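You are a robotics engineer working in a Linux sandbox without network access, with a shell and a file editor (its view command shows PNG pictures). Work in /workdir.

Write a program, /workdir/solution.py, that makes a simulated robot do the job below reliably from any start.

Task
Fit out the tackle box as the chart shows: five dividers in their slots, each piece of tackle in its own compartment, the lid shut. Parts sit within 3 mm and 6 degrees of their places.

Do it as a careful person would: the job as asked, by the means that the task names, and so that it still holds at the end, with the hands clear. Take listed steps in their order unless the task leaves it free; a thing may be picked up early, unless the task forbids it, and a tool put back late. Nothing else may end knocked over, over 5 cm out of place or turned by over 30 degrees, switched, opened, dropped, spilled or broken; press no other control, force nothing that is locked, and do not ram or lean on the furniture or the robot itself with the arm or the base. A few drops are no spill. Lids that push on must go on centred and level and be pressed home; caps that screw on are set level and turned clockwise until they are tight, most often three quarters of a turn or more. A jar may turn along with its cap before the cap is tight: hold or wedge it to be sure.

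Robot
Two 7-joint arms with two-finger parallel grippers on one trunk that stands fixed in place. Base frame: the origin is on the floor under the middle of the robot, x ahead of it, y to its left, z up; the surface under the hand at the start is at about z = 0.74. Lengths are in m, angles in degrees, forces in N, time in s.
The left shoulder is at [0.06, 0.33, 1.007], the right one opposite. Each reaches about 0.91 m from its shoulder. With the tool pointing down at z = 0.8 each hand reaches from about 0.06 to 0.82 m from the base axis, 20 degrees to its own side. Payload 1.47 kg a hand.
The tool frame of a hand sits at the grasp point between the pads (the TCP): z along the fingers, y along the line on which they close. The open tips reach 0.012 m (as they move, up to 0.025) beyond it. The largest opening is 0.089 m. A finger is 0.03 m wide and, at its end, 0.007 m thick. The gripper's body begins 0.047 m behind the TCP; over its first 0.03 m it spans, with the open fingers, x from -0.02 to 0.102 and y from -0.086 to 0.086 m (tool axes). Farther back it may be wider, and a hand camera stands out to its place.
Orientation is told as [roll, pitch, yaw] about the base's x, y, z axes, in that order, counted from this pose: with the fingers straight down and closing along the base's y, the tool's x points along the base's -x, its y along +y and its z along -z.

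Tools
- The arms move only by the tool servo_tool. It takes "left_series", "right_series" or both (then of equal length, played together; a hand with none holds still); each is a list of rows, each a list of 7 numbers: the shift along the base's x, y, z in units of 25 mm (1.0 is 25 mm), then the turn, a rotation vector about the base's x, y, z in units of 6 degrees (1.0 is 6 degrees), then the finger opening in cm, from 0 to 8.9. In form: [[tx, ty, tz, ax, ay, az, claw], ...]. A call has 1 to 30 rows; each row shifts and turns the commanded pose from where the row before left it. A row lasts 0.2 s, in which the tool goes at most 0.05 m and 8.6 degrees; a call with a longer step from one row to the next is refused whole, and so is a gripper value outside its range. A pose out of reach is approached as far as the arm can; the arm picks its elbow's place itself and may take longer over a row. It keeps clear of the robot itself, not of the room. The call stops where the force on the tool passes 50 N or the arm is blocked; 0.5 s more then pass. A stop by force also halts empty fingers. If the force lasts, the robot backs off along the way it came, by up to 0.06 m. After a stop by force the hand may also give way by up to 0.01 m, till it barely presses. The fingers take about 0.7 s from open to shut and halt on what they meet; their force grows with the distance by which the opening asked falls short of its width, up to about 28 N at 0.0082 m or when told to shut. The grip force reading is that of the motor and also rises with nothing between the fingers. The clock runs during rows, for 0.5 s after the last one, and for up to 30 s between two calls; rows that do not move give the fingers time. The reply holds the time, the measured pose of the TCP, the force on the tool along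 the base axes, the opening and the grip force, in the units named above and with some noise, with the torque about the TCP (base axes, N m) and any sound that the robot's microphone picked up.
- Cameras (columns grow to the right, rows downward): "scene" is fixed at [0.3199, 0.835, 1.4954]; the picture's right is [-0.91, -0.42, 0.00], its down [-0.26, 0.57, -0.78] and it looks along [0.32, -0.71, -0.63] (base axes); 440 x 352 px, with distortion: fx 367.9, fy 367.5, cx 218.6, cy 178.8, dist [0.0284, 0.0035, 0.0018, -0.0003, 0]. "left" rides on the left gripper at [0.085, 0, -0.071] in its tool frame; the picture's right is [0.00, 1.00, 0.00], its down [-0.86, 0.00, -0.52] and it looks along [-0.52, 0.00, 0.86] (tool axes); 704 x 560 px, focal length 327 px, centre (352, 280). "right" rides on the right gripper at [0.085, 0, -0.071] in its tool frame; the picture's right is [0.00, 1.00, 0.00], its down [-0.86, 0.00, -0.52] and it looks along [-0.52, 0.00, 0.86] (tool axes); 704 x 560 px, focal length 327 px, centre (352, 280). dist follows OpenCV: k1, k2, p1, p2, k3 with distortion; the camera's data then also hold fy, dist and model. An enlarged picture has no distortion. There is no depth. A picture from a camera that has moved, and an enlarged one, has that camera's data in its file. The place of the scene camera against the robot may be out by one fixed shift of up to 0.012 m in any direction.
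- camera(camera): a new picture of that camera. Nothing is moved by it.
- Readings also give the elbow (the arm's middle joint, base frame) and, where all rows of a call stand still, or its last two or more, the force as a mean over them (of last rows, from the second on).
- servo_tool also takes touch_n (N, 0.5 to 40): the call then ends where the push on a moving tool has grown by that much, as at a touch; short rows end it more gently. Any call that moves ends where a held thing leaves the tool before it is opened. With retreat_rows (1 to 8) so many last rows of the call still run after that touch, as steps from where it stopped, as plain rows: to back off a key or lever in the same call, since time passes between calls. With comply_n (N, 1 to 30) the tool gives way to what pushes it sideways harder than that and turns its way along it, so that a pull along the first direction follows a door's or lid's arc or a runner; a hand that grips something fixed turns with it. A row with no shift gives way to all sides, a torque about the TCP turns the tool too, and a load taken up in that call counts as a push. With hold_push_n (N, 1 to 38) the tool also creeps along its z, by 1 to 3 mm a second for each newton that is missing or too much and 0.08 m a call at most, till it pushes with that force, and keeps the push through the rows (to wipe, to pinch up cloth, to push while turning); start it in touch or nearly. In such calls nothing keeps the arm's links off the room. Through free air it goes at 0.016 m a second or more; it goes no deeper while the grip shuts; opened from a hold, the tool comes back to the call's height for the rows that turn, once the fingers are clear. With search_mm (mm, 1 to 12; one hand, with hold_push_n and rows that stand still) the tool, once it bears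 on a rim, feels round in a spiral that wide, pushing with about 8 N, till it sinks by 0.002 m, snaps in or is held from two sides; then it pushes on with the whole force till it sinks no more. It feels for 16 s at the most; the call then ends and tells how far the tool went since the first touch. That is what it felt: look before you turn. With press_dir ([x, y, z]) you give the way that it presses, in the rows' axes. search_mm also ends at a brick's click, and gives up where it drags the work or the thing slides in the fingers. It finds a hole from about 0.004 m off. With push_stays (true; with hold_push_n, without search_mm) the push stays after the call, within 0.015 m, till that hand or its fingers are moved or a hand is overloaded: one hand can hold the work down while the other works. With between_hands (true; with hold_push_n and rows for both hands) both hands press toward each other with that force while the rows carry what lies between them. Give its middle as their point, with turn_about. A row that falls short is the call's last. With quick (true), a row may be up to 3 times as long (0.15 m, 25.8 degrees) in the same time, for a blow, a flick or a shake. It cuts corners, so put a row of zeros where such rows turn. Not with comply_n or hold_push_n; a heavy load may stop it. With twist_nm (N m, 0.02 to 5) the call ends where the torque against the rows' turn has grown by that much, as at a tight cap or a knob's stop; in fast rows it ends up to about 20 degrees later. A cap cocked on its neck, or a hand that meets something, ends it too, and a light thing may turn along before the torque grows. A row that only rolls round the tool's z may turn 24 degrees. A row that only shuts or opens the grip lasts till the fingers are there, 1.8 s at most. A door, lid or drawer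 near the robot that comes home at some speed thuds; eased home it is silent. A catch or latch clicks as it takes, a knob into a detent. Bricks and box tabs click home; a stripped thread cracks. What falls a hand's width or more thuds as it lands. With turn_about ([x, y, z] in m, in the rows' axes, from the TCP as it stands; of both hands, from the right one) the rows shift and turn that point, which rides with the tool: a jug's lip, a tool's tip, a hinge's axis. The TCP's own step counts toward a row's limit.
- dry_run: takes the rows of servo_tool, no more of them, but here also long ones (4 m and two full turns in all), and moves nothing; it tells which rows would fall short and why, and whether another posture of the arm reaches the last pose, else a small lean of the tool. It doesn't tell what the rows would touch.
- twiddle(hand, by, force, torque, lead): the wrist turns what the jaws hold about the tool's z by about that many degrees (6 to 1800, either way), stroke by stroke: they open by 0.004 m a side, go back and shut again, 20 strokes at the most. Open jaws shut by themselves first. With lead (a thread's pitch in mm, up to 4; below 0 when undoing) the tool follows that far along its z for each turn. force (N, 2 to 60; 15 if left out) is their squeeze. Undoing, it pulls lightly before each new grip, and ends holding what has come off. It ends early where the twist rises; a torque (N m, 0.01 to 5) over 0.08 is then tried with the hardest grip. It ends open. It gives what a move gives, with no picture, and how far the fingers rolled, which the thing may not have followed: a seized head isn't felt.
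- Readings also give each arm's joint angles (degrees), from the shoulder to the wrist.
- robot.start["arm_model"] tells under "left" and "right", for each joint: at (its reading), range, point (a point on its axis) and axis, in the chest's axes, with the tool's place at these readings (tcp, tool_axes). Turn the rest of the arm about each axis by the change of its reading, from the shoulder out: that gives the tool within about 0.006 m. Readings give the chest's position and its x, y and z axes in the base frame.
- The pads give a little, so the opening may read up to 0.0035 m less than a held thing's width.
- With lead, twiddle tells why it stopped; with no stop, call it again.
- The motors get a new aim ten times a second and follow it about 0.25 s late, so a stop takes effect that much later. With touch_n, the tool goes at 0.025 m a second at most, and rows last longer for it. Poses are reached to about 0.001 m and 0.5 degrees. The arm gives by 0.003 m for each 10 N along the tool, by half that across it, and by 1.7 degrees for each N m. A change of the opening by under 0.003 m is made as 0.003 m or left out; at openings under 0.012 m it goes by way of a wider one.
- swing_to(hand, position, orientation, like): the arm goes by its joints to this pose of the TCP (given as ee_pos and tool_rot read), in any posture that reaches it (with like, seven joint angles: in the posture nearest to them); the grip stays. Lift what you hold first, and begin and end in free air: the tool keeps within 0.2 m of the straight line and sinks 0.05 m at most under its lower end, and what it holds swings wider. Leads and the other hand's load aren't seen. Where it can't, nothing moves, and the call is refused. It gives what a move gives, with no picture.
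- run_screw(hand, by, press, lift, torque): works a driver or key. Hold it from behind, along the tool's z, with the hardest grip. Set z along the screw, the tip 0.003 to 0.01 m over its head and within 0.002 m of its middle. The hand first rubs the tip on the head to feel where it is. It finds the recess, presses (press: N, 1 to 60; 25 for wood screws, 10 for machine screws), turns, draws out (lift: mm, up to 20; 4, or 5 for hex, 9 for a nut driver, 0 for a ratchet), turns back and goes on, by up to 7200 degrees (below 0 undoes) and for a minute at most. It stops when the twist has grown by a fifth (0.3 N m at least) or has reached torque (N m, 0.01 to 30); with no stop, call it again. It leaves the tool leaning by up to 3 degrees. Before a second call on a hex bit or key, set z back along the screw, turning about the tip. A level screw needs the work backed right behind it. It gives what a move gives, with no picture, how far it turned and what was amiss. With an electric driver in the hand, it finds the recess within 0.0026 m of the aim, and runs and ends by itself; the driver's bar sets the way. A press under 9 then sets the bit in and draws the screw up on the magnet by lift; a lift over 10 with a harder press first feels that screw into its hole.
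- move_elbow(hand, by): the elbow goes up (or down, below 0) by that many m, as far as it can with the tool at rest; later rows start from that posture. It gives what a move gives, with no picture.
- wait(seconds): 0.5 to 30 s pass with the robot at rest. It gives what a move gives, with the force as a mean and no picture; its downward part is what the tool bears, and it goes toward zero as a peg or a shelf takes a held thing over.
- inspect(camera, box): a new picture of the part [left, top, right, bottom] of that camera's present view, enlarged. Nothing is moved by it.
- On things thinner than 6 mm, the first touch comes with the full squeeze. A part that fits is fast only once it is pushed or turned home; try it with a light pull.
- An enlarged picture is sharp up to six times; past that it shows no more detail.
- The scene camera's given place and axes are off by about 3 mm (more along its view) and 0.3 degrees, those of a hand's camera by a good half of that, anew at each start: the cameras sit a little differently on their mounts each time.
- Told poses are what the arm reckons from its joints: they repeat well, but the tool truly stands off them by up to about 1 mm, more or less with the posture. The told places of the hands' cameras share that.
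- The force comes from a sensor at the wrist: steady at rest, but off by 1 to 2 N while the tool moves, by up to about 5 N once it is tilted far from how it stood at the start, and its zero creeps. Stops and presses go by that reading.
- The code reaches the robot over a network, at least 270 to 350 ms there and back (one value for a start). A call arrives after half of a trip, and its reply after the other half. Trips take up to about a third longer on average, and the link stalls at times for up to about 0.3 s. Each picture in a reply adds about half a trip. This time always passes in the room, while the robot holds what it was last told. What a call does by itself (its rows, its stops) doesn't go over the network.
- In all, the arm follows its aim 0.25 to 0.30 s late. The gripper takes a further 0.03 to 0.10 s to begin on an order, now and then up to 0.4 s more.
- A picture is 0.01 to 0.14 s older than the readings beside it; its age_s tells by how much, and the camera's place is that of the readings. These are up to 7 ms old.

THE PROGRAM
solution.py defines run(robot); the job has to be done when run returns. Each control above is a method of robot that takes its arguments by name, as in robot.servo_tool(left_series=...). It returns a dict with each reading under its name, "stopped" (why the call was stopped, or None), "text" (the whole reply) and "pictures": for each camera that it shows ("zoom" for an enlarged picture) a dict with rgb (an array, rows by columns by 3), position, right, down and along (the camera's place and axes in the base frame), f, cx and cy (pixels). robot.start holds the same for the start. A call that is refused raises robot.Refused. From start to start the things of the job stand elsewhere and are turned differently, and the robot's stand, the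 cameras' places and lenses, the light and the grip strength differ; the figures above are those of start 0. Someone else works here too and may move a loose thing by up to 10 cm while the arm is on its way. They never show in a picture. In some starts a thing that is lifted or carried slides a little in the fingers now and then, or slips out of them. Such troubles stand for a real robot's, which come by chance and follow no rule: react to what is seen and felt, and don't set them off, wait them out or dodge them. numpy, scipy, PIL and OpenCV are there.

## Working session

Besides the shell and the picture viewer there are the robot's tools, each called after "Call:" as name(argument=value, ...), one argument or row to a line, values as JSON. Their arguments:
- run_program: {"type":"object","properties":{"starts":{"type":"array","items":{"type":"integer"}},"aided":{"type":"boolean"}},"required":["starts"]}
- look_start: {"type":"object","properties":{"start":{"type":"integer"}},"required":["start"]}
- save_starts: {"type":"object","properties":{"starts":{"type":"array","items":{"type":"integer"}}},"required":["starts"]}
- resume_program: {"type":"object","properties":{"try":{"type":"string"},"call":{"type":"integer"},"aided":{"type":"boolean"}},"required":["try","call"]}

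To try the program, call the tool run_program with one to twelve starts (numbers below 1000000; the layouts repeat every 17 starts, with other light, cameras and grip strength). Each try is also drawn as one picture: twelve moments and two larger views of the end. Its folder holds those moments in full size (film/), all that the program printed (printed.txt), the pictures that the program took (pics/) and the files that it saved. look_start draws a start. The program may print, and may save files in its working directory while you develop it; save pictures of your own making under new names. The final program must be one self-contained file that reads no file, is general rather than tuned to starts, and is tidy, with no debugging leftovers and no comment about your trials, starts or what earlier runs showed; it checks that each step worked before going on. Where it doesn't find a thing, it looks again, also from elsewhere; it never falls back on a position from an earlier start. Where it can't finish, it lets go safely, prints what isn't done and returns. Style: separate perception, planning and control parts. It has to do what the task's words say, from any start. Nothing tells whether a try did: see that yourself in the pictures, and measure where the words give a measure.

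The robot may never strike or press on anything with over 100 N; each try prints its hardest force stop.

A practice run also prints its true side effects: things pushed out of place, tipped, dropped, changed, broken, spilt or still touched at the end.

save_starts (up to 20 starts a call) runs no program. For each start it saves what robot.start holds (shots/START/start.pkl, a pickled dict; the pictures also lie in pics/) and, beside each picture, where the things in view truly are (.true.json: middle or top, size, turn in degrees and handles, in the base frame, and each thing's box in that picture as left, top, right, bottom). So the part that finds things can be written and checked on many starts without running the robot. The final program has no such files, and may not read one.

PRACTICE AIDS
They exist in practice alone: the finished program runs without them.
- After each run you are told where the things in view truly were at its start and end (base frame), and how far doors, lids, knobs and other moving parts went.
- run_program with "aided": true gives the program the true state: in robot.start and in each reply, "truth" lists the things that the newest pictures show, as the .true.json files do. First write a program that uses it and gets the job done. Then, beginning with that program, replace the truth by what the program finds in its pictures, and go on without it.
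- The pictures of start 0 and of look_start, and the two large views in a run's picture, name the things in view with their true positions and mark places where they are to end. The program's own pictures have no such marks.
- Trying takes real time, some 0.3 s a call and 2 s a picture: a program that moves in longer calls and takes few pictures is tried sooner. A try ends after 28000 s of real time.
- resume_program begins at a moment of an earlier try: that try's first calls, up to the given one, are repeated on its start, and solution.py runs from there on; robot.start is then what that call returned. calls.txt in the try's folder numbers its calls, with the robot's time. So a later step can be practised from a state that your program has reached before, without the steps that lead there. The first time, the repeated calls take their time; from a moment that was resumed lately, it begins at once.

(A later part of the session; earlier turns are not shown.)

```bash
cd /workdir && f(){ grep -v "   grip\|lifted F\|^\[[0-9]* [0-9]*s\] slot .* True\|PRINT shove\|no way" $1 | sed 's/^\[\([0-9]*\) [0-9]*s\]/\1/' | cut -c1-150; }; f runs/019_start5/log.txt | awk '$1>=44 && $1<=56 || $1>=135 && $1<=160 || $1>=200 && $1<=290 || $1>=600 && $1<=790'
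```

```text
44 confirm True m0.72 err 0,-1,1 yaw -1 tilt 0/0
49   reply ['stopped in row 6 (left hand): the held thing left the tool; the commanded pose is now the measured one']
49 PRINT Setback: the divider slipped out.
55 slot (1, 5) False err -54,-217,18 yaw -86 tilt 0/90
136 in_hand True err 0,-1,1 yaw -1 tilt 1/0 moved 1.7mm 0.8deg gap 0.003
137 let go 438,-8,783 y-178 l0 drop 2 F [-0.8, 0.4, 3.7]
144 choose divider 0s left 474,302,791 y-155 l0 open 21/3.0 -> 544,31,783 y1 l0 drop 0 shift 0
146 confirm False m0.81 err -1,2,1 yaw 1 tilt 0/0
146 PRINT Setback: the divider has moved.
152 slot (2, 3) False err 51,76,-0 yaw 0 tilt 0/180
158 inspect True divider m0.78 err 1,-1,1 yaw 2 tilt 0/0  [155, 158]
159 choose divider 0s left 476,299,791 y-154 l0 open 21/3.0 -> 544,32,783 y1 l0 drop 0 shift 0
201 choose divider 0s left 442,375,791 y-155 l0 open 21/3.0 -> 434,104,783 y-179 l0 drop 0 shift 0
203 confirm False m0.73 err 4,-1,-0 yaw -7 tilt 0/10
203 PRINT Setback: the divider has moved.
209 slot (0, 1) False err -55,34,-0 yaw -0 tilt 0/0
215 inspect True divider m0.76 err -1,1,-1 yaw -1 tilt 0/10  [212, 215]
216 choose divider 0s left 437,377,791 y-149 l0 open 21/3.0 -> 434,103,783 y-179 l0 drop 0 shift 0
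218 confirm True m0.62 err -1,1,-1 yaw -1 tilt 0/10
223 picked gap 0.003
227 in_hand True err -0,-1,1 yaw -1 tilt 0/0 moved 1.5mm 0.9deg gap 0.003
228   reply ["stopped in row 27 (left hand): the force on the tool changed by as much as was asked; the commanded pose now lies on the row's l
228 let go 433,105,783 y-178 l0 drop 1 F [-0.3, -0.2, 0.9]
240 slot (0, 1) False err -0,-1,-0 yaw -0 tilt 0/0
246 inspect True divider m0.58 err 2,12,-18 yaw 4 tilt 121/0  [243, 246]
246 choose divider 0s None
246 choose divider 0s None
246 choose divider 0s None
252 inspect True divider m0.60 err 0,11,-18 yaw 4 tilt 121/0  [249, 252]
252 choose divider 0s None
252 choose divider 0s None
252 choose divider 0s None
258 inspect True divider m0.61 err 0,12,-18 yaw 3 tilt 121/0  [255, 258]
258 choose divider 0s None
258 choose divider 0s None
258 choose divider 0s None
264 inspect True divider m0.60 err 2,-14,-18 yaw -1 tilt 68/0  [261, 264]
264 choose divider 0s None
264 choose divider 0s None
264 choose divider 0s None
275 survey left False div 0.73 board 466,-234,746 rack 479,308,746
281 inspect True divider m0.77 err 2,1,0 yaw 0 tilt 0/0  [278, 281]
282 choose divider 0s left 436,106,783 y1 l0 open 21/3.0 -> 434,104,783 y-179 l0 drop 0 shift 0
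284 confirm True m0.74 err 2,0,0 yaw 0 tilt 0/0
289 picked gap 0.003
600   dry right hand would fall short: row 10, 11 (row 10: joint 1 at its end (1 is at the shoulder); short by 0.011 m and 4.0 degrees; another postur
601   dry right hand would fall short: row 8, 9 (row 8: joint 1, 7 at its end (1 is at the shoulder); short by 0.011 m and 3.0 degrees; another postur
602   dry right hand would fall short: row 6, 7 (row 6: joint 1, 7 at its end (1 is at the shoulder); short by 0.013 m and 0.0 degrees; another postur
603   dry right hand would fall short: row 6, 7 (row 6: joint 1, 7 at its end (1 is at the shoulder); short by 0.012 m and 1.0 degrees; another postur
604   dry right hand would fall short: row 8, 9 (row 8: joint 1, 7 at its end (1 is at the shoulder); short by 0.011 m and 3.0 degrees; another postur
605   dry right hand would fall short: row 6, 7 (row 6: joint 1, 7 at its end (1 is at the shoulder); short by 0.013 m and 1.0 degrees; another postur
606   dry right hand would fall short: row 6, 7 (row 6: joint 1, 7 at its end (1 is at the shoulder); short by 0.011 m and 2.0 degrees; another postur
607   dry right hand would fall short: row 8, 9 (row 8: joint 1, 7 at its end (1 is at the shoulder); short by 0.011 m and 3.0 degrees; another postur
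608   dry right hand would fall short: row 6, 7 (row 6: joint 1, 7 at its end (1 is at the shoulder); short by 0.015 m and 1.0 degrees; another postur
608 choose bead tub 9s None
611 choose bead tub 2s right 516,-395,774 y105 l0 open 44/26.0 -> 350,20,774 y1 l0 drop 0 shift 0
613 confirm True m0.90 err 0,1,0 yaw 0 tilt 0/0
618 picked gap 0.0259
621   reply ["stopped in row 6 (right hand): the force on the tool changed by as much as was asked; the commanded pose now lies on the row's l
621 let go 350,20,774 y1 l0 drop 0 F [-0.1, -0.1, 0.3]
623 PRINT set down bead tub 351,21,751
630 inspect True bead tub m0.86 err -0,0,0 yaw 0 tilt 0/0  [626, 630]
634   dry right hand would fall short: row 8, 9 (row 8: joint 1 at its end (1 is at the shoulder); short by 0.009 m and 7.0 degrees; another posture o
635   dry right hand would fall short: row 8, 9 (row 8: joint 1 at its end (1 is at the shoulder); short by 0.008 m and 7.0 degrees; another posture o
636   dry right hand would fall short: row 6, 7 (row 6: joint 1 at its end (1 is at the shoulder); short by 0.01 m and 8.0 degrees; another posture of
637   dry right hand would fall short: row 8, 9 (row 8: joint 1 at its end (1 is at the shoulder); short by 0.01 m and 12.0 degrees; another posture o
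638   dry right hand would fall short: row 6, 7 (row 6: joint 1 at its end (1 is at the shoulder); short by 0.01 m and 7.0 degrees; another posture of
639   dry right hand would fall short: row 12, 13 (row 12: joint 1 at its end (1 is at the shoulder); short by 0.01 m and 20.0 degrees; another postur
640   dry right hand would fall short: row 4, 5 (row 4: joint 1, 7 at its end (1 is at the shoulder); short by 0.016 m and 0.0 degrees; another postur
641   dry right hand would fall short: row 8, 9 (row 8: joint 1 at its end (1 is at the shoulder); short by 0.01 m and 13.0 degrees; another posture o
642   dry right hand would fall short: row 6, 7 (row 6: joint 1 at its end (1 is at the shoulder); short by 0.01 m and 7.0 degrees; another posture of
643   dry right hand would fall short: row 12, 13 (row 12: joint 1 at its end (1 is at the shoulder); short by 0.009 m and 16.0 degrees; another postu
644   dry right hand would fall short: row 4, 5 (row 4: joint 1, 7 at its end (1 is at the shoulder); short by 0.012 m and 1.0 degrees; another postur
645   dry right hand would fall short: row 10, 11 (row 10: joint 1 at its end (1 is at the shoulder); short by 0.009 m and 11.0 degrees; another postu
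646   dry right hand would fall short: row 6, 7 (row 6: joint 1, 7 at its end (1 is at the shoulder); short by 0.01 m and 6.0 degrees; another posture
647   dry right hand would fall short: row 12, 13 (row 12: joint 1 at its end (1 is at the shoulder); short by 0.009 m and 16.0 degrees; another postu
648   dry right hand would fall short: row 4, 5 (row 4: joint 1, 7 at its end (1 is at the shoulder); short by 0.011 m and 2.0 degrees; another postur
649   dry right hand would fall short: row 10, 11 (row 10: joint 1 at its end (1 is at the shoulder); short by 0.01 m and 14.0 degrees; another postur
649 choose bead tub 10s None
652 choose bead tub 2s right 350,21,774 y-135 l0 open 44/26.0 -> 350,30,774 y1 l0 drop 0 shift 0
654 confirm True m0.88 err -0,0,0 yaw 0 tilt 0/0
659 picked gap 0.0259
661   reply ["stopped in row 6 (right hand): the force on the tool changed by as much as was asked; the commanded pose now lies on the row's l
661 let go 349,30,774 y1 l0 drop 0 F [0.0, -0.2, 0.7]
663 PRINT set down bead tub 350,30,751
670 inspect True bead tub m0.85 err 0,1,0 yaw 0 tilt 0/0  [666, 670]
674   dry right hand would fall short: row 8, 9 (row 8: joint 1 at its end (1 is at the shoulder); short by 0.009 m and 10.0 degrees; another posture 
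675   dry right hand would fall short: row 8, 9 (row 8: joint 1 at its end (1 is at the shoulder); short by 0.01 m and 10.0 degrees; another posture o
676   dry right hand would fall short: row 8, 9 (row 8: joint 1 at its end (1 is at the shoulder); short by 0.01 m and 13.0 degrees; another posture o
677   dry right hand would fall short: row 6, 7 (row 6: joint 1 at its end (1 is at the shoulder); short by 0.01 m and 9.0 degrees; another posture of
678   dry right hand would fall short: row 4, 5 (row 4: joint 1, 7 at its end (1 is at the shoulder); short by 0.018 m and 0.0 degrees; another postur
679   dry right hand would fall short: row 8, 9 (row 8: joint 1 at its end (1 is at the shoulder); short by 0.01 m and 14.0 degrees; another posture o
680   dry right hand would fall short: row 6, 7 (row 6: joint 1 at its end (1 is at the shoulder); short by 0.01 m and 7.0 degrees; another posture of
681   dry right hand would fall short: row 12, 13 (row 12: joint 1 at its end (1 is at the shoulder); short by 0.01 m and 21.0 degrees; another postur
682   dry right hand would fall short: row 4, 5 (row 4: joint 1, 7 at its end (1 is at the shoulder); short by 0.012 m and 1.0 degrees; another postur
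683   dry right hand would fall short: row 10, 11 (row 10: joint 1 at its end (1 is at the shoulder); short by 0.01 m and 15.0 degrees; another postur
684   dry right hand would fall short: row 6, 7 (row 6: joint 1 at its end (1 is at the shoulder); short by 0.011 m and 7.0 degrees; another posture o
685   dry right hand would fall short: row 12, 13 (row 12: joint 1 at its end (1 is at the shoulder); short by 0.01 m and 21.0 degrees; another postur
686   dry right hand would fall short: row 4, 5 (row 4: joint 1, 7 at its end (1 is at the shoulder); short by 0.011 m and 2.0 degrees; another postur
687   dry right hand would fall short: row 10, 11 (row 10: joint 1 at its end (1 is at the shoulder); short by 0.009 m and 14.0 degrees; another postu
688   dry right hand would fall short: row 6, 7 (row 6: joint 1 at its end (1 is at the shoulder); short by 0.01 m and 6.0 degrees; another posture of
689   dry right hand would fall short: row 12, 13 (row 12: joint 1 at its end (1 is at the shoulder); short by 0.009 m and 17.0 degrees; another postu
689 choose bead tub 9s None
692 choose bead tub 2s right 350,31,774 y-120 l0 open 44/26.0 -> 350,30,774 y1 l0 drop 0 shift 0
694 confirm True m0.87 err -0,0,0 yaw 0 tilt 0/0
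699 picked gap 0.0259
701 let go 350,30,774 y0 l1 drop 0 F [-0.4, -0.1, 1.5]
703 PRINT set down bead tub 350,31,751
710 inspect True bead tub m0.85 err -1,0,0 yaw 0 tilt 0/0  [706, 710]
714   dry right hand would fall short: row 8, 9 (row 8: joint 1 at its end (1 is at the shoulder); short by 0.011 m and 11.0 degrees; another posture 
715   dry right hand would fall short: row 8, 9 (row 8: joint 1 at its end (1 is at the shoulder); short by 0.01 m and 12.0 degrees; another posture o
716   dry right hand would fall short: row 6, 7 (row 6: joint 1 at its end (1 is at the shoulder); short by 0.01 m and 9.0 degrees; another posture of
717   dry right hand would fall short: row 8, 9 (row 8: joint 1 at its end (1 is at the shoulder); short by 0.011 m and 14.0 degrees; another posture 
718   dry right hand would fall short: row 6, 7 (row 6: joint 1 at its end (1 is at the shoulder); short by 0.009 m and 6.0 degrees; another posture o
719   dry right hand would fall short: row 12, 13 (row 12: joint 1 at its end (1 is at the shoulder); short by 0.01 m and 22.0 degrees; another postur
720   dry right hand would fall short: row 4, 5 (row 4: joint 1, 7 at its end (1 is at the shoulder); short by 0.018 m and 0.0 degrees; another postur
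721   dry right hand would fall short: row 8, 9 (row 8: joint 1 at its end (1 is at the shoulder); short by 0.01 m and 14.0 degrees; another posture o
722   dry right hand would fall short: row 6, 7 (row 6: joint 1 at its end (1 is at the shoulder); short by 0.011 m and 7.0 degrees; another posture o
723   dry right hand would fall short: row 12, 13 (row 12: joint 1 at its end (1 is at the shoulder); short by 0.01 m and 21.0 degrees; another postur
724   dry right hand would fall short: row 4, 5 (row 4: joint 1, 7 at its end (1 is at the shoulder); short by 0.012 m and 1.0 degrees; another postur
725   dry right hand would fall short: row 10, 11 (row 10: joint 1 at its end (1 is at the shoulder); short by 0.01 m and 15.0 degrees; another postur
726   dry right hand would fall short: row 6, 7 (row 6: joint 1, 7 at its end (1 is at the shoulder); short by 0.01 m and 6.0 degrees; another posture
727   dry right hand would fall short: row 12, 13 (row 12: joint 1 at its end (1 is at the shoulder); short by 0.009 m and 17.0 degrees; another postu
728   dry right hand would fall short: row 4, 5 (row 4: joint 1, 7 at its end (1 is at the shoulder); short by 0.01 m and 3.0 degrees; another posture
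729   dry right hand would fall short: row 10, 11 (row 10: joint 1 at its end (1 is at the shoulder); short by 0.009 m and 14.0 degrees; another postu
729 choose bead tub 10s None
732 choose bead tub 2s right 350,31,774 y-135 l0 open 44/26.0 -> 350,30,774 y1 l0 drop 0 shift 0
734 confirm True m0.88 err -1,-0,0 yaw 0 tilt 0/0
739 picked gap 0.0259
741   reply ["stopped in row 6 (right hand): the force on the tool changed by as much as was asked; the commanded pose now lies on the row's l
741 let go 349,30,775 y1 l0 drop 0 F [-0.2, -0.3, 0.5]
743 PRINT set down bead tub 349,30,751
750 inspect True bead tub m0.86 err -0,0,0 yaw 0 tilt 0/0  [746, 750]
754   dry right hand would fall short: row 8, 9 (row 8: joint 1 at its end (1 is at the shoulder); short by 0.01 m and 11.0 degrees; another posture o
755   dry right hand would fall short: row 8, 9 (row 8: joint 1 at its end (1 is at the shoulder); short by 0.01 m and 10.0 degrees; another posture o
756   dry right hand would fall short: row 8, 9 (row 8: joint 1 at its end (1 is at the shoulder); short by 0.01 m and 13.0 degrees; another posture o
757   dry right hand would fall short: row 7, 8 (row 7: joint 1 at its end (1 is at the shoulder); short by 0.009 m and 6.0 degrees; another posture o
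758   dry right hand would fall short: row 4, 5 (row 4: joint 1, 7 at its end (1 is at the shoulder); short by 0.017 m and 0.0 degrees; another postur
759   dry right hand would fall short: row 9, 10 (row 9: joint 1 at its end (1 is at the shoulder); short by 0.01 m and 14.0 degrees; another posture 
760   dry right hand would fall short: row 6, 7 (row 6: joint 1 at its end (1 is at the shoulder); short by 0.01 m and 8.0 degrees; another posture of
761   dry right hand would fall short: row 12, 13 (row 12: joint 1 at its end (1 is at the shoulder); short by 0.01 m and 21.0 degrees; another postur
762   dry right hand would fall short: row 4, 5 (row 4: joint 1, 7 at its end (1 is at the shoulder); short by 0.012 m and 1.0 degrees; another postur
763   dry right hand would fall short: row 10, 11 (row 10: joint 1 at its end (1 is at the shoulder); short by 0.01 m and 15.0 degrees; another postur
764   dry right hand would fall short: row 6, 7 (row 6: joint 1 at its end (1 is at the shoulder); short by 0.011 m and 7.0 degrees; another posture o
765   dry right hand would fall short: row 12, 13 (row 12: joint 1 at its end (1 is at the shoulder); short by 0.01 m and 20.0 degrees; another postur
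766   dry right hand would fall short: row 4, 5 (row 4: joint 1, 7 at its end (1 is at the shoulder); short by 0.01 m and 2.0 degrees; another posture
767   dry right hand would fall short: row 10, 11 (row 10: joint 1 at its end (1 is at the shoulder); short by 0.01 m and 15.0 degrees; another postur
768   dry right hand would fall short: row 6, 7 (row 6: joint 1 at its end (1 is at the shoulder); short by 0.011 m and 6.0 degrees; another posture o
769   dry right hand would fall short: row 12, 13 (row 12: joint 1 at its end (1 is at the shoulder); short by 0.009 m and 17.0 degrees; another postu
769 choose bead tub 10s None
770   dry right hand would fall short: row 8, 9 (row 8: joint 1 at its end (1 is at the shoulder); short by 0.01 m and 11.0 degrees; another posture o
771   dry right hand would fall short: row 8, 9 (row 8: joint 1 at its end (1 is at the shoulder); short by 0.01 m and 10.0 degrees; another posture o
772   dry right hand would fall short: row 8, 9 (row 8: joint 1 at its end (1 is at the shoulder); short by 0.01 m and 13.0 degrees; another posture o
773   dry right hand would fall short: row 7, 8 (row 7: joint 1 at its end (1 is at the shoulder); short by 0.008 m and 6.0 degrees; another posture o
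774   dry right hand would fall short: row 4, 5 (row 4: joint 1, 7 at its end (1 is at the shoulder); short by 0.017 m and 0.0 degrees; another postur
775   dry right hand would fall short: row 9, 10 (row 9: joint 1 at its end (1 is at the shoulder); short by 0.01 m and 15.0 degrees; another posture 
776   dry right hand would fall short: row 12, 13 (row 12: joint 1 at its end (1 is at the shoulder); short by 0.01 m and 21.0 degrees; another postur
777   dry right hand would fall short: row 6, 7 (row 6: joint 1 at its end (1 is at the shoulder); short by 0.01 m and 8.0 degrees; another posture of
778   dry right hand would fall short: row 4, 5 (row 4: joint 1, 7 at its end (1 is at the shoulder); short by 0.012 m and 1.0 degrees; another postur
779   dry right hand would fall short: row 10, 11 (row 10: joint 1 at its end (1 is at the shoulder); short by 0.01 m and 15.0 degrees; another postur
780   dry right hand would fall short: row 12, 13 (row 12: joint 1 at its end (1 is at the shoulder); short by 0.01 m and 20.0 degrees; another postur
781   dry right hand would fall short: row 6, 7 (row 6: joint 1 at its end (1 is at the shoulder); short by 0.011 m and 7.0 degrees; another posture o
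784 choose bead tub 6s left 350,30,774 y60 l0 open 44/26.0 -> 434,126,797 y91 l0 drop 20 shift 0
787 confirm True m0.84 err -0,-0,0 yaw 0 tilt 0/0
```

```bash
cd /workdir && f(){ grep -v "   grip\|lifted F\|^\[[0-9]* [0-9]*s\] slot .* True\|PRINT shove\|no way" $1 | sed 's/^\[\([0-9]*\) [0-9]*s\]/\1/' | cut -c1-170; }; f runs/019_start4/log.txt | awk '$1>=150 && $1<=172 || $1>=262 && $1<=385 || $1>=522 && $1<=560|| $1>=615 && $1<=625'; cat runs/019_start*/log.txt | grep -A1 "   grip" | grep -v "^--" | cut -d']' -f2- | tr -d '\n' | sed 's/lifted F \[[^,]*,[^,]*,//g; s/  */ /g; s/grip //g; s/0\.0//g' | cut -c1-1500
```

```text
151 choose minnow 4s right 429,-383,767 y147 l0 open 31/12.6 -> 580,84,772 y-83 l7 drop 2 shift 0
153 confirm True m0.85 err -1,-0,0 yaw 0 tilt 0/0
158 picked gap 0.0123
161   reply ['right hand out of reach, approached as far as the arm can: row 3 (row 3: joint 1 at its end (1 is at the shoulder); short by 0.0
164   reply ['right hand out of reach, approached as far as the arm can: row 1 (row 1: joint 1 at its end (1 is at the shoulder); short by 0.0
164 PRINT Setback: the right hand didn't arrive: None.
165   reply ['right hand out of reach, approached as far as the arm can: row 1 (row 1: joint 1 at its end (1 is at the shoulder); short by 0.0
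167 let go 404,6,767 y-83 l0 drop 0 F [0.0, 0.0, 1.4]
169 PRINT set down minnow 400,40,748
265 picked gap 0.0187
268   reply ['right hand out of reach, approached as far as the arm can: row 1 (row 1: joint 1 at its end (1 is at the shoulder); short by 0.0
271   reply ['right hand out of reach, approached as far as the arm can: row 1 (row 1: joint 1 at its end (1 is at the shoulder); short by 0.0
271 PRINT Setback: the right hand didn't arrive: the arm fell short.
273 let go 402,16,767 y-84 l1 drop 0 F [0.5, 0.0, 2.5]
275 PRINT set down crank 400,40,748
281 inspect True crank m0.84 err 1,-2,0 yaw 1 tilt 0/0  [278, 281]
285   dry right hand would fall short: row 8, 9 (row 8: joint 1 at its end (1 is at the shoulder); short by 0.024 m and 0.0 degrees; another posture of the arm reaches th
286   dry right hand would fall short: row 5, 6 (row 5: joint 1 at its end (1 is at the shoulder); short by 0.023 m and 0.0 degrees; another posture of the arm reaches th
287   dry right hand would fall short: row 5, 6 (row 5: joint 1 at its end (1 is at the shoulder); short by 0.112 m and 1.0 degrees; another posture of the arm reaches th
288   dry right hand would fall short: row 8, 9 (row 8: joint 1 at its end (1 is at the shoulder); short by 0.114 m and 1.0 degrees; another posture of the arm reaches th
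289   dry right hand would fall short: row 8, 9 (row 8: joint 1 at its end (1 is at the shoulder); short by 0.01 m and 1.0 degrees; another posture of the arm reaches the
290   dry right hand would fall short: row 5, 6 (row 5: joint 1 at its end (1 is at the shoulder); short by 0.009 m and 1.0 degrees; another posture of the arm reaches th
291   dry right hand would fall short: row 5, 6 (row 5: joint 1 at its end (1 is at the shoulder); short by 0.055 m and 3.0 degrees; another posture of the arm reaches th
292   dry right hand would fall short: row 8, 9 (row 8: joint 1 at its end (1 is at the shoulder); short by 0.055 m and 3.0 degrees; another posture of the arm reaches th
293   dry right hand would fall short: row 8, 9 (row 8: joint 1 at its end (1 is at the shoulder); short by 0.082 m and 4.0 degrees; another posture of the arm reaches th
294   dry right hand would fall short: row 5, 6 (row 5: joint 1 at its end (1 is at the shoulder); short by 0.079 m and 4.0 degrees; another posture of the arm reaches th
295   dry right hand would fall short: row 8, 9 (row 8: joint 1 at its end (1 is at the shoulder); short by 0.026 m and 2.0 degrees; another posture of the arm reaches th
296   dry right hand would fall short: row 5, 6 (row 5: joint 1 at its end (1 is at the shoulder); short by 0.026 m and 2.0 degrees; another posture of the arm reaches th
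297   dry right hand would fall short: row 5, 6 (row 5: joint 1 at its end (1 is at the shoulder); short by 0.153 m and 7.0 degrees; another posture of the arm reaches th
298   dry right hand would fall short: row 6, 7, 8, 9 (row 6: joint 1, 7 at its end (1 is at the shoulder); short by 0.094 m and 2.0 degrees; another posture of the arm r
299 choose crank 19s right 402,19,771 y-82 l34 open 37/19.3 -> 525,110,787 y-84 l34 drop 12 shift 0
301 confirm True m0.86 err 0,-2,0 yaw 0 tilt 0/0
307 PRINT Setback: the fingers missed the crank.
313 inspect True crank m0.85 err -0,-1,0 yaw 0 tilt 0/0  [310, 313]
314   dry right hand would fall short: row 8, 9 (row 8: joint 1 at its end (1 is at the shoulder); short by 0.026 m and 1.0 degrees; another posture of the arm reaches th
315   dry right hand would fall short: row 5, 6 (row 5: joint 1 at its end (1 is at the shoulder); short by 0.026 m and 1.0 degrees; another posture of the arm reaches th
316   dry right hand would fall short: row 8, 9 (row 8: joint 1 at its end (1 is at the shoulder); short by 0.126 m and 4.0 degrees; another posture of the arm reaches th
317   dry right hand would fall short: row 5, 6 (row 5: joint 1 at its end (1 is at the shoulder); short by 0.126 m and 4.0 degrees; another posture of the arm reaches th
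318   dry right hand would fall short: row 5, 6 (row 5: joint 1 at its end (1 is at the shoulder); short by 0.011 m and 1.0 degrees; another posture of the arm reaches th
319   dry right hand would fall short: row 8, 9 (row 8: joint 1 at its end (1 is at the shoulder); short by 0.009 m and 1.0 degrees; another posture of the arm reaches th
320   dry right hand would fall short: row 5, 6 (row 5: joint 1 at its end (1 is at the shoulder); short by 0.059 m and 4.0 degrees; another posture of the arm reaches th
321   dry right hand would fall short: row 8, 9 (row 8: joint 1 at its end (1 is at the shoulder); short by 0.058 m and 3.0 degrees; another posture of the arm reaches th
322   dry right hand would fall short: row 8, 9 (row 8: joint 1 at its end (1 is at the shoulder); short by 0.09 m and 5.0 degrees; another posture of the arm reaches the
323   dry right hand would fall short: row 5, 6 (row 5: joint 1 at its end (1 is at the shoulder); short by 0.091 m and 6.0 degrees; another posture of the arm reaches th
324   dry right hand would fall short: row 5, 6 (row 5: joint 1 at its end (1 is at the shoulder); short by 0.029 m and 2.0 degrees; another posture of the arm reaches th
325   dry right hand would fall short: row 8, 9 (row 8: joint 1 at its end (1 is at the shoulder); short by 0.027 m and 2.0 degrees; another posture of the arm reaches th
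328   dry right hand would fall short: row 2, 3, 4, 5, 6 (row 2: joint 1 at its end (1 is at the shoulder); short by 0.003 m and 8.0 degrees; another posture of the arm r
329   dry right hand would fall short: row 5, 6, 7, 8, 9 (row 5: joint 1 at its end (1 is at the shoulder); short by 0.003 m and 25.0 degrees; another posture of the arm 
333 choose crank 21s right 401,38,771 y-79 l34 open 37/19.3 -> 525,110,787 y-84 l34 drop 12 shift 0
335 confirm True m0.87 err -0,-1,0 yaw 0 tilt 0/0
341 PRINT Setback: the fingers missed the crank.
348 inspect True crank m0.88 err -2,-3,0 yaw 0 tilt 0/0  [345, 348]
352 choose crank 5s left 400,49,767 y101 l0 open 38/19.9 -> 524,110,771 y97 l0 drop 0 shift 3
354 confirm True m0.89 err -2,-2,0 yaw 1 tilt 0/0
360 PRINT Setback: the fingers missed the crank.
366 inspect True crank m0.86 err -2,-2,-0 yaw -0 tilt 0/0  [363, 366]
367 choose crank 1s left 354,123,767 y-79 l0 open 38/19.9 -> 523,110,771 y-83 l0 drop 0 shift 3
369 confirm True m0.88 err -2,-3,-0 yaw -0 tilt 0/0
374 picked gap 0.0191
380 in_hand True err 1,-3,-1 yaw 3 tilt 0/0 moved 0.0mm 0.0deg gap 0.0191
381 let go 523,109,771 y-83 l0 drop -0 F [0.0, 0.1, 0.2]
526 inspect True leader spool m0.88 err 1,-1,-0 yaw 0 tilt 0/0 OFF 2,-1 y-93 [523, 526]
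526 choose bead tub 4s None
526 choose bead tub 5s None
529 choose bead tub 4s right 585,-88,773 y84 l0 open 44/26.0 -> 399,40,772 y6 l4 drop 0 shift 0
531 confirm True m0.89 err 0,0,1 yaw 0 tilt 94/86
536 picked gap 0.026
539 let go 399,40,771 y6 l4 drop 0 F [0.2, -0.6, 0.3]
540   reply ['heard: thud, thud, thud']
541 PRINT set down bead tub 400,40,752
553 inspect False bead tub m0.00 err -106,23,739 yaw 0 tilt 90/86  []
619 picked gap 0.0103
620   reply ['right hand out of reach, approached as far as the arm can: row 18 (row 18: joint 1 at its end (1 is at the shoulder); short by 0
623   reply ['right hand out of reach, approached as far as the arm can: row 1 (row 1: joint 1 at its end (1 is at the shoulder); short by 0.0
623 PRINT Setback: the right hand didn't arrive: the arm fell short.
625 let go 388,62,769 y96 l8 drop 2 F [-0.3, -0.3, 0.2]
 029 ask 109 -> 108 0.4] 029 ask 109 -> 108 0.5] 029 ask 109 -> 108 0.2] 029 ask 109 -> 108 0.4] 029 ask 109 -> 108 0.1] 123 ask 243 -> 24 0.1] 103 ask 125 -> 121 -0.1] 147 ask 169 -> 165 -0.3] 187 ask 307 -> 304 0.2] 191 ask 213 -> 211 0.7] 141 ask 163 -> 165 0.3] 224 ask 246 -> 231 231 ask 206 -> 209 ] 176 ask 198 -> 2 0.2] 416 ask 438 -> 436 ] 209 ask 380 -> 381 0.3] 103 ask 223 -> 22 0.1] 176 ask 198 -> 2 0.5] 5 ask 620 -> 614 0.2] 5 ask 620 -> 622 0.2] 03 ask 110 -> 107 0.3] 03 ask 110 -> 107 0.5] 03 ask 110 -> 107 -0.1] 03 ask 110 -> 107 0.4] 03 ask 110 -> 107 0.3] 03 ask 110 -> 107 0.6] 126 ask 148 -> 148 0.3] 159 ask 181 -> 185 ] 192 ask 214 -> 215 -0.1] 144 ask 166 -> 159 ] 226 ask 248 -> 233 233 ask 208 -> 211 -0.1] 17 ask 192 -> 196 ] 422 ask 444 -> 444 -0.2] 259 ask 379 -> 374 ] 259 ask 379 -> 377 -0.2] 259 ask 379 -> 377 0.1] 259 ask 379 -> 377 -0.2] 259 ask 281 -> 278 0.8]
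```

```bash
cd /workdir; wc src/*.py; cat src/a_head.py src/b_models.py
```

```text
   126    451   4059 src/a_head.py
   287   1623  12247 src/b_models.py
    85    430   4246 src/c_view.py
   127    780   6331 src/d_box.py
   329   2171  17881 src/e_things.py
   127    692   6288 src/f_chart.py
   108    537   4934 src/j_plan.py
   393   2536  19647 src/k_scene.py
   113    874   6491 src/l_moves.py
   194    822   8150 src/m_control.py
   265   1515  13800 src/n_scout.py
   163    868   8866 src/p_handle.py
   175    632   7021 src/q_job.py
  2492  13931 119961 total
"""Fits out a tackle box as its chart shows: dividers, then tackle, then the lid.

The file has six parts: geometry, the models of the things, perception, planning, control, and the job itself.
Lengths are in metres and angles in degrees.
"""
import heapq
from collections import Counter
from dataclasses import dataclass, field, replace
from functools import cached_property, lru_cache, partial
from itertools import islice, product

import cv2
import numpy as np
from scipy import ndimage
from scipy.optimize import least_squares, linear_sum_assignment
from scipy.spatial import ConvexHull
from scipy.spatial.transform import Rotation

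# ======================================================================================================================
# Geometry
# ======================================================================================================================

UP = np.array([0.0, 0.0, 1.0])
FINGERS_DOWN = np.diag([-1.0, 1.0, -1.0])


def turn(vector):
    """The rotation matrix of a rotation vector."""
    return cv2.Rodrigues(np.radians(np.asarray(vector, float)))[0]


def turn_vector(matrix):
    return Rotation.from_matrix(matrix).as_rotvec(degrees=True)


def spin(yaw):
    return turn(UP * yaw)


def unit(vector):
    return np.asarray(vector, float) / np.linalg.norm(vector)


def wrap(angle, period=360.0):
    return (angle + period / 2) % period - period / 2


def cross(a, b):
    return np.array([a[1] * b[2] - a[2] * b[1], a[2] * b[0] - a[0] * b[2], a[0] * b[1] - a[1] * b[0]])


def angle_between(a, b):
    return float(np.degrees(np.arctan2(np.linalg.norm(cross(a, b)), np.dot(a, b))))


def heading(vector):
    return float(np.degrees(np.arctan2(vector[1], vector[0])))


def swing(source, target):
    """The shortest rotation vector that takes one direction to another."""
    axis = cross(source, target)
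    return axis / max(np.linalg.norm(axis), 1e-12) * angle_between(source, target)


def grid(*axes):
    return np.stack(np.meshgrid(*axes, indexing="ij"), -1).reshape(-1, len(axes))


@dataclass(frozen=True, eq=False)
class Pose:
    """A frame: its origin p and the matrix R whose columns are its axes."""
    p: np.ndarray = field(default_factory=lambda: np.zeros(3))
    R: np.ndarray = field(default_factory=lambda: np.eye(3))

    def __matmul__(self, other):
        return Pose(self.p + self.R @ other.p, self.R @ other.R)

    def inverse(self):
        return Pose(-self.R.T @ self.p, self.R.T)

    def apply(self, points):
        return np.asarray(points, float) @ self.R.T + self.p

    def local(self, points):
        return (np.asarray(points, float) - self.p) @ self.R

    def shifted(self, vector):
        return Pose(self.p + vector, self.R)

    def turned(self, vector):
        """Turned about its own origin by a rotation vector given in the base's axes."""
        return Pose(self.p, turn(vector) @ self.R)

    def raised(self, height):
        return self.shifted(UP * height)

    def at_height(self, z):
        return self.raised(z - self.p[2])

    def turned_about(self, point, vector):
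        return Pose(point + turn(vector) @ (self.p - point), turn(vector) @ self.R)

    def apart(self, other):
        """The distance and the angle between two poses."""
        return float(np.linalg.norm(self.p - other.p)), float(np.linalg.norm(turn_vector(self.R @ other.R.T)))

    @property
    def yaw(self):
        return heading(self.R[:, 0])


def level_pose(x, y, z, yaw):
    return Pose(np.array([x, y, z], float), spin(yaw))


def tool_pose(position, yaw=0.0, pitch=0.0, roll=0.0):
    """A tool pose with the fingers down; a positive pitch swings the finger tips toward the hand camera's side."""
    return Pose(np.array(position, float), spin(yaw) @ turn([0, pitch, 0]) @ turn([roll, 0, 0]) @ FINGERS_DOWN)


def lean_and_yaw(matrix):
    """Splits a tool's orientation into a yaw of the upright tool and a lean (a rotation vector) after it."""
    lean = swing(-UP, matrix[:, 2])
    return lean, heading((turn(-lean) @ matrix @ FINGERS_DOWN)[:, 0])


# ======================================================================================================================
# Models of the things and of the hand
# ======================================================================================================================

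TABLE_Z = 0.74
WORK_AREA = np.array([[0.15, -0.75], [0.92, 0.6]])

# The box's frame lies in the middle of its rim, x toward the hinge and y to the left.
BOX_HALF = np.array([0.0825, 0.116])
BOX_HEIGHT = 0.036
WALL = 0.003
LANES, SLOTS = 3, 5
LANE_PITCH = (2 * BOX_HALF[0] - WALL) / LANES
SLOT_PITCH = 2 * (BOX_HALF[1] - WALL) / (SLOTS + 1)
RIM_Z = TABLE_Z + BOX_HEIGHT
FLOOR_Z = TABLE_Z + 0.0035


def lane_x(lane):
    """Lanes count from the front."""
    return (lane - (LANES - 1) / 2) * LANE_PITCH


def slot_y(slot):
    """Slots count from 1 at the left; 0 and SLOTS + 1 are the end walls."""
    return ((SLOTS + 1) / 2 - slot) * SLOT_PITCH


WIDE_OPEN = 0.0888
CAMERA = Pose(np.array([0.085, 0.0, -0.071]), turn([0, -31.1, 0]) @ spin(90))


def tip_reach(gap):
    """How far the finger tips stand out beyond the TCP; they swing on links."""
    return float(np.sqrt(0.055 ** 2 - (gap / 2 - 0.009) ** 2)) - 0.0299


@dataclass(frozen=True, eq=False)
class Block:
    """A cuboid: the pose of its middle and its half sizes."""
    pose: Pose
    half: np.ndarray

    @staticmethod
    def spanning(low, high, frame=Pose()):
        low, high = np.array(low, float), np.array(high, float)
        return Block(frame @ Pose((low + high) / 2), np.abs(high - low) / 2)

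    def moved(self, frame):
        return Block(frame @ self.pose, self.half)

    def distance(self, points):
        excess = np.abs(self.pose.local(points)) - self.half
        return np.linalg.norm(np.maximum(excess, 0), axis=-1) + np.minimum(excess.max(-1), 0)

    def entry(self, origin, rays):
        """After how many of its lengths each ray from the origin enters the block; infinite where it misses."""
        start, along = self.pose.local(origin), rays @ self.pose.R + 1e-12
        first, second = (-self.half - start) / along, (self.half - start) / along
        near, far = np.minimum(first, second).max(-1), np.maximum(first, second).min(-1)
        return np.where((near <= far) & (near > 0), near, np.inf)

    def grown(self, margin):
        return Block(self.pose, self.half + margin)

    def corners(self):
        return self.pose.apply(grid([-1, 1], [-1, 1], [-1, 1]) * self.half)

    def surface(self, spacing):
        points = grid(*(np.linspace(-1, 1, int(np.ceil(2 * half / spacing)) + 1) for half in self.half))
        return self.pose.apply(points[np.abs(points).max(1) > 0.999] * self.half)


PAD_HALF = 0.015


def finger_blocks(gap):
    """The fingers in the tool frame: a plate with a narrower bar on its back, which tapers toward the tip."""
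    tip, pad = tip_reach(gap), gap / 2
    layers = ((PAD_HALF, 0, 0.0075, 0), (0.009, 0.0075, 0.01, 0.0015), (0.009, 0.01, 0.0137, 0.006))
    return [Block.spanning((-width, side * (pad + inner), tip - low), (width, side * (pad + outer), tip - 0.044))
            for side in (-1, 1) for width, inner, outer, low in layers]


def body_blocks(gap):
    """The rest of the hand in the tool frame: links, housing, wrist and camera."""
    tip, pad, elbow = tip_reach(gap), gap / 2, 0.054 + 0.37 * gap
    blocks = [Block.spanning((-0.027, -0.054, -0.045), (0.027, 0.054, -0.080)),
              Block.spanning((-0.057, -0.050, -0.080), (0.045, 0.050, -0.150)),
              Block.spanning((-0.050, -0.050, -0.150), (0.050, 0.050, -0.290)),
              Block.spanning((0.045, -0.016, -0.064), (0.104, 0.016, -0.125))]
    for side in (-1, 1):
        blocks += [Block.spanning((-0.015, side * pad, tip - 0.039), (0.015, side * (pad + 0.018), tip - 0.070)),
                   Block.spanning((-0.009, side * pad, tip - 0.049), (0.009, side * (pad + 0.028), tip - 0.070)),
                   Block.spanning((-0.008, side * pad, tip - 0.057), (0.008, side * (pad + 0.038), tip - 0.080)),
                   Block.spanning((-0.008, side * 0.04, tip - 0.066), (0.008, side * elbow, tip - 0.095))]
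    return blocks


def hand_blocks(tool, gap):
    return [block.moved(tool) for block in finger_blocks(gap) + body_blocks(gap)]


def floor_block(box):
    return Block.spanning((*-BOX_HALF, -BOX_HEIGHT), (*BOX_HALF, FLOOR_Z - RIM_Z), box)


def wall_blocks(box):
    x, y = BOX_HALF
    spans = [((middle - WALL / 2, -y, -BOX_HEIGHT), (middle + WALL / 2, y, 0))
             for middle in lane_x(np.arange(LANES + 1) - 0.5)]
    spans += [((-x, side * y, -BOX_HEIGHT), (x, side * (y - WALL), 0)) for side in (-1, 1)]
    return [Block.spanning(low, high, box) for low, high in spans]


def rib_blocks(box):
    """The pairs of ribs that form the slots."""
    return [Block(box @ Pose(np.array([x, y, -BOX_HEIGHT / 2 - 0.001])), np.array([0.0045, 0.004, BOX_HEIGHT / 2]))
            for x, y in grid(lane_x(np.arange(LANES + 1) - 0.5), slot_y(np.arange(1, SLOTS + 1)))]


LID_OPEN = 125.0
HINGE = np.array([0.084, 0.0, 0.001])
LID_LENGTH, TAB_END = 0.167, 0.180


def lid_frame(box, angle):
    """The lid's frame: the origin on the hinge, the lid along -x."""
    return box @ Pose(HINGE, turn([0, angle, 0]))


def lid_blocks(box, angle=LID_OPEN):
    frame = lid_frame(box, angle)
    return [Block.spanning((0, -BOX_HALF[1], -0.001), (-LID_LENGTH, BOX_HALF[1], 0.003), frame),
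            Block.spanning((-LID_LENGTH, -0.02, -0.001), (-TAB_END, 0.02, 0.004), frame)]


def spindle(profile, flatness=1.0):
    """Points on a body along x, from its half widths in mm at places along it."""
    angles = np.linspace(0, 2 * np.pi, 16, endpoint=False)
    return np.array([(x, width * np.cos(angle), flatness * width * np.sin(angle))
                     for x, width in profile.items() for angle in angles]) / 1000


def drum(profile):
    """Points on a body round z, from its radii in mm at heights along it."""
    angles = np.linspace(0, 2 * np.pi, 32, endpoint=False)
    return np.array([(radius * np.cos(angle), radius * np.sin(angle), z)
                     for z, radius in profile.items() for angle in angles]) / 1000


def slab(*size):
    return grid([-1, 1], [-1, 1], [-1, 1]) * size / 2000


def lure(profile):
    return spindle(profile, 8 / max(profile.values()))


@dataclass(frozen=True)
class Hold:
    """A place for the pads on a thing, with a cost for choosing it.

    The finger tips reach past the thing's middle by the bite. Lengthwise the pads are centred on the place or, with a
    side of -1 or 1, begin there and lie wholly on that side of it.
    """
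    bite: float
    place: float = 0.0
    side: int = 0
    cost: float = 0.0


def lure_holds(tails, waist):
    """Fingers fit into a lane only round a lure's thin tail; its waist serves for moving it on the table."""
    return (*(Hold(0.006, place, -1, cost) for cost, place in enumerate(tails)), Hold(0.0055, waist, 0, 3))


@dataclass(frozen=True, eq=False)
class Kind:
    """A kind of thing: its convex parts, and the ranges of hue, saturation and value of its own colour.

    A long thing has x toward its head or its white stem, a round one z along its axis, a plate y through its faces.
    A mottled thing shows its own colour on at least the coloured share of its outline, round the mark along its x.
    It lies at the pitch. The glare is its colour where it mirrors a lamp.
    """
    name: str
    form: str
    parts: tuple
    colour: tuple
    holds: tuple = ()
    mottled: bool = True
    coloured: float = 0.4
    mark: float = 0.0
    pitch: float = 0.0
    glare: tuple = None

    @cached_property
    def points(self):
        return np.concatenate(self.parts)

    @cached_property
    def half(self):
        return np.abs(self.points).max(0)

    @cached_property
    def faces(self):
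        return [np.unique(ConvexHull(part).equations.round(6), axis=0) for part in self.parts]

    @cached_property
    def skin(self):
        """Points about a millimetre apart along all of the thing's edges."""
        edges = [part[[face[corner - 1], face[corner]]] for part in self.parts for face in ConvexHull(part).simplices
                 for corner in range(3)]
        points = np.concatenate([np.linspace(*edge, int(np.linalg.norm(edge[1] - edge[0]) / 0.001) + 2)
                                 for edge in edges])
        return points[np.unique(points.round(3), axis=0, return_index=True)[1]]

    @cached_property
    def rough_skin(self):
        return self.skin[np.unique(np.round(self.skin / 0.004), axis=0, return_index=True)[1]]

    def resting(self, pose, z):
        """The pose at that height at which the thing's lowest point lies on the level z."""
        return pose.raised(z - pose.apply(self.points)[:, 2].min())


MINNOW = Kind("minnow", "long", (lure({45: 2, 38: 5.5, 30: 8.3, 20: 9.9, 10: 10.2, 0: 9.6, -10: 8.2, -45: 2}),),
              ((100, 150), (0.3, 1), (0.12, 1)), lure_holds((-0.02, -0.014), 0.008))
PENCIL = Kind("pencil", "long",
              (lure({46: 2.5, 38: 5.5, 28: 8, 15: 9.6, 0: 10.5, -12: 10.2, -24: 8.6, -35: 6.1, -46: 2}),),
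              ((300, 345), (0.16, 1), (0.15, 1)), (*lure_holds((-0.022, -0.027), -0.003), Hold(0.006, 0.022, 1, 1)))
CRANK = Kind("crank", "long", (lure({27: 2, 23: 7.5, 17: 10.8, 10: 12.3, 3: 12.5, -6: 11, -15: 7.5, -27: 2}),),
             ((19, 31), (0.62, 1), (0.2, 1)), lure_holds((-0.0085, -0.011), 0.004))
POPPER = Kind("popper", "long", (lure({40: 11, 10: 11.5, 0: 11, -10: 9.3, -20: 7, -40: 2.3}),),
              ((347, 369), (0.42, 1), (0.12, 1)), lure_holds((-0.019, -0.014), 0.005), mark=-0.005)
FLOAT = Kind("float", "long", (spindle({27: 1.3, 10: 4.8, -2: 7.5, -10: 8.8, -15: 8.8, -22: 6, -26: 2}),
                               spindle({50: 1.3, 20: 1.3}), spindle({-20: 2, -50: 2})),
             ((6, 20), (0.58, 1), (0.2, 1)),
             (Hold(0.0055, -0.002), Hold(0.0055, -0.009, 0, 0.5), Hold(0.0055, 0.004, 1, 4)),
             coloured=0.12, mark=-0.026, pitch=7.0)
SINKER = Kind("sinker", "round", (drum({-11.5: 9, -3: 11.15, 1: 10.4, 6: 8, 11: 3.5}),),
              ((0, 360), (0, 0.17), (0.1, 0.62)), (Hold(0.0058),))
TUB = Kind("bead tub", "round", (drum({-11: 12, 5.5: 12}), drum({5.5: 13, 11: 13})), ((240, 290), (0.3, 1), (0.08, 1)),
           (Hold(-0.0062, cost=1), Hold(0.002)), coloured=0.2)
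SPOOL = Kind("leader spool", "round", (drum({-8: 21, 8: 21}),), ((200, 235), (0.35, 1), (0.1, 1)), (Hold(0.002),))
TACKLE = (MINNOW, PENCIL, CRANK, POPPER, SINKER, TUB, FLOAT, SPOOL)

DIVIDER = Kind("divider", "plate", (slab(50, 3, 31),), ((30, 50), (0.54, 1), (0.1, 1)), (Hold(0.001),), mottled=False,
               glare=((38, 55), (0.4, 1), (0.75, 1)))
DIVIDER_COUNT = 5
DRAWING_HALF = np.array([0.1125, 0.16])
TABLE_WOOD = ((14, 30), (0.12, 0.65), (0.12, 1))
LIGHT_WOOD = ((30, 45), (0.15, 1), (0.15, 1))
BOARD = Kind("tackle board", "board", (slab(220, 230, 12),), LIGHT_WOOD, mottled=False)
RACK = Kind("divider rack", "board", (slab(100, 200, 12),), LIGHT_WOOD, mottled=False)
BOARD_Z = TABLE_Z + 2 * BOARD.half[2]

TABLE = Block.spanning((0.1, -1.5, 0), (1.5, 1.5, TABLE_Z))
RACK_PITCH = 0.04


def board_blocks(board):
    """The tackle board with the rails and pegs of its cradle."""
    top = BOARD.half[2]
    return ([Block(board, BOARD.half)]
            + [Block.spanning((x - 0.002, 0.029, top), (x + 0.002, 0.053, top + 0.005), board) for x in (0.018, 0.038)]
            + [Block.spanning((0.022, y - 0.003, top), (0.036, y + 0.003, top + 0.007), board) for y in (0.007, 0.09)])


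def rack_places(rack):
    """The poses in which dividers stand in the rack."""
    return [rack @ Pose(np.array([0, RACK_PITCH * (place - (DIVIDER_COUNT - 1) / 2), RACK.half[2] + DIVIDER.half[2]]))
            for place in range(DIVIDER_COUNT)]


def rack_blocks(rack):
    """The rack with a pair of rails at each place."""
    low = -DIVIDER.half[2]
    return [Block(rack, RACK.half)] + [
        Block.spanning((-0.029, side * 0.0025, low), (0.029, side * 0.0065, low + 0.008), place)
        for place in rack_places(rack) for side in (-1, 1)]


def divider_seat(box, lane, slot):
    return box @ Pose(np.array([lane_x(lane), slot_y(slot), FLOOR_Z - RIM_Z + DIVIDER.half[2]]))
```

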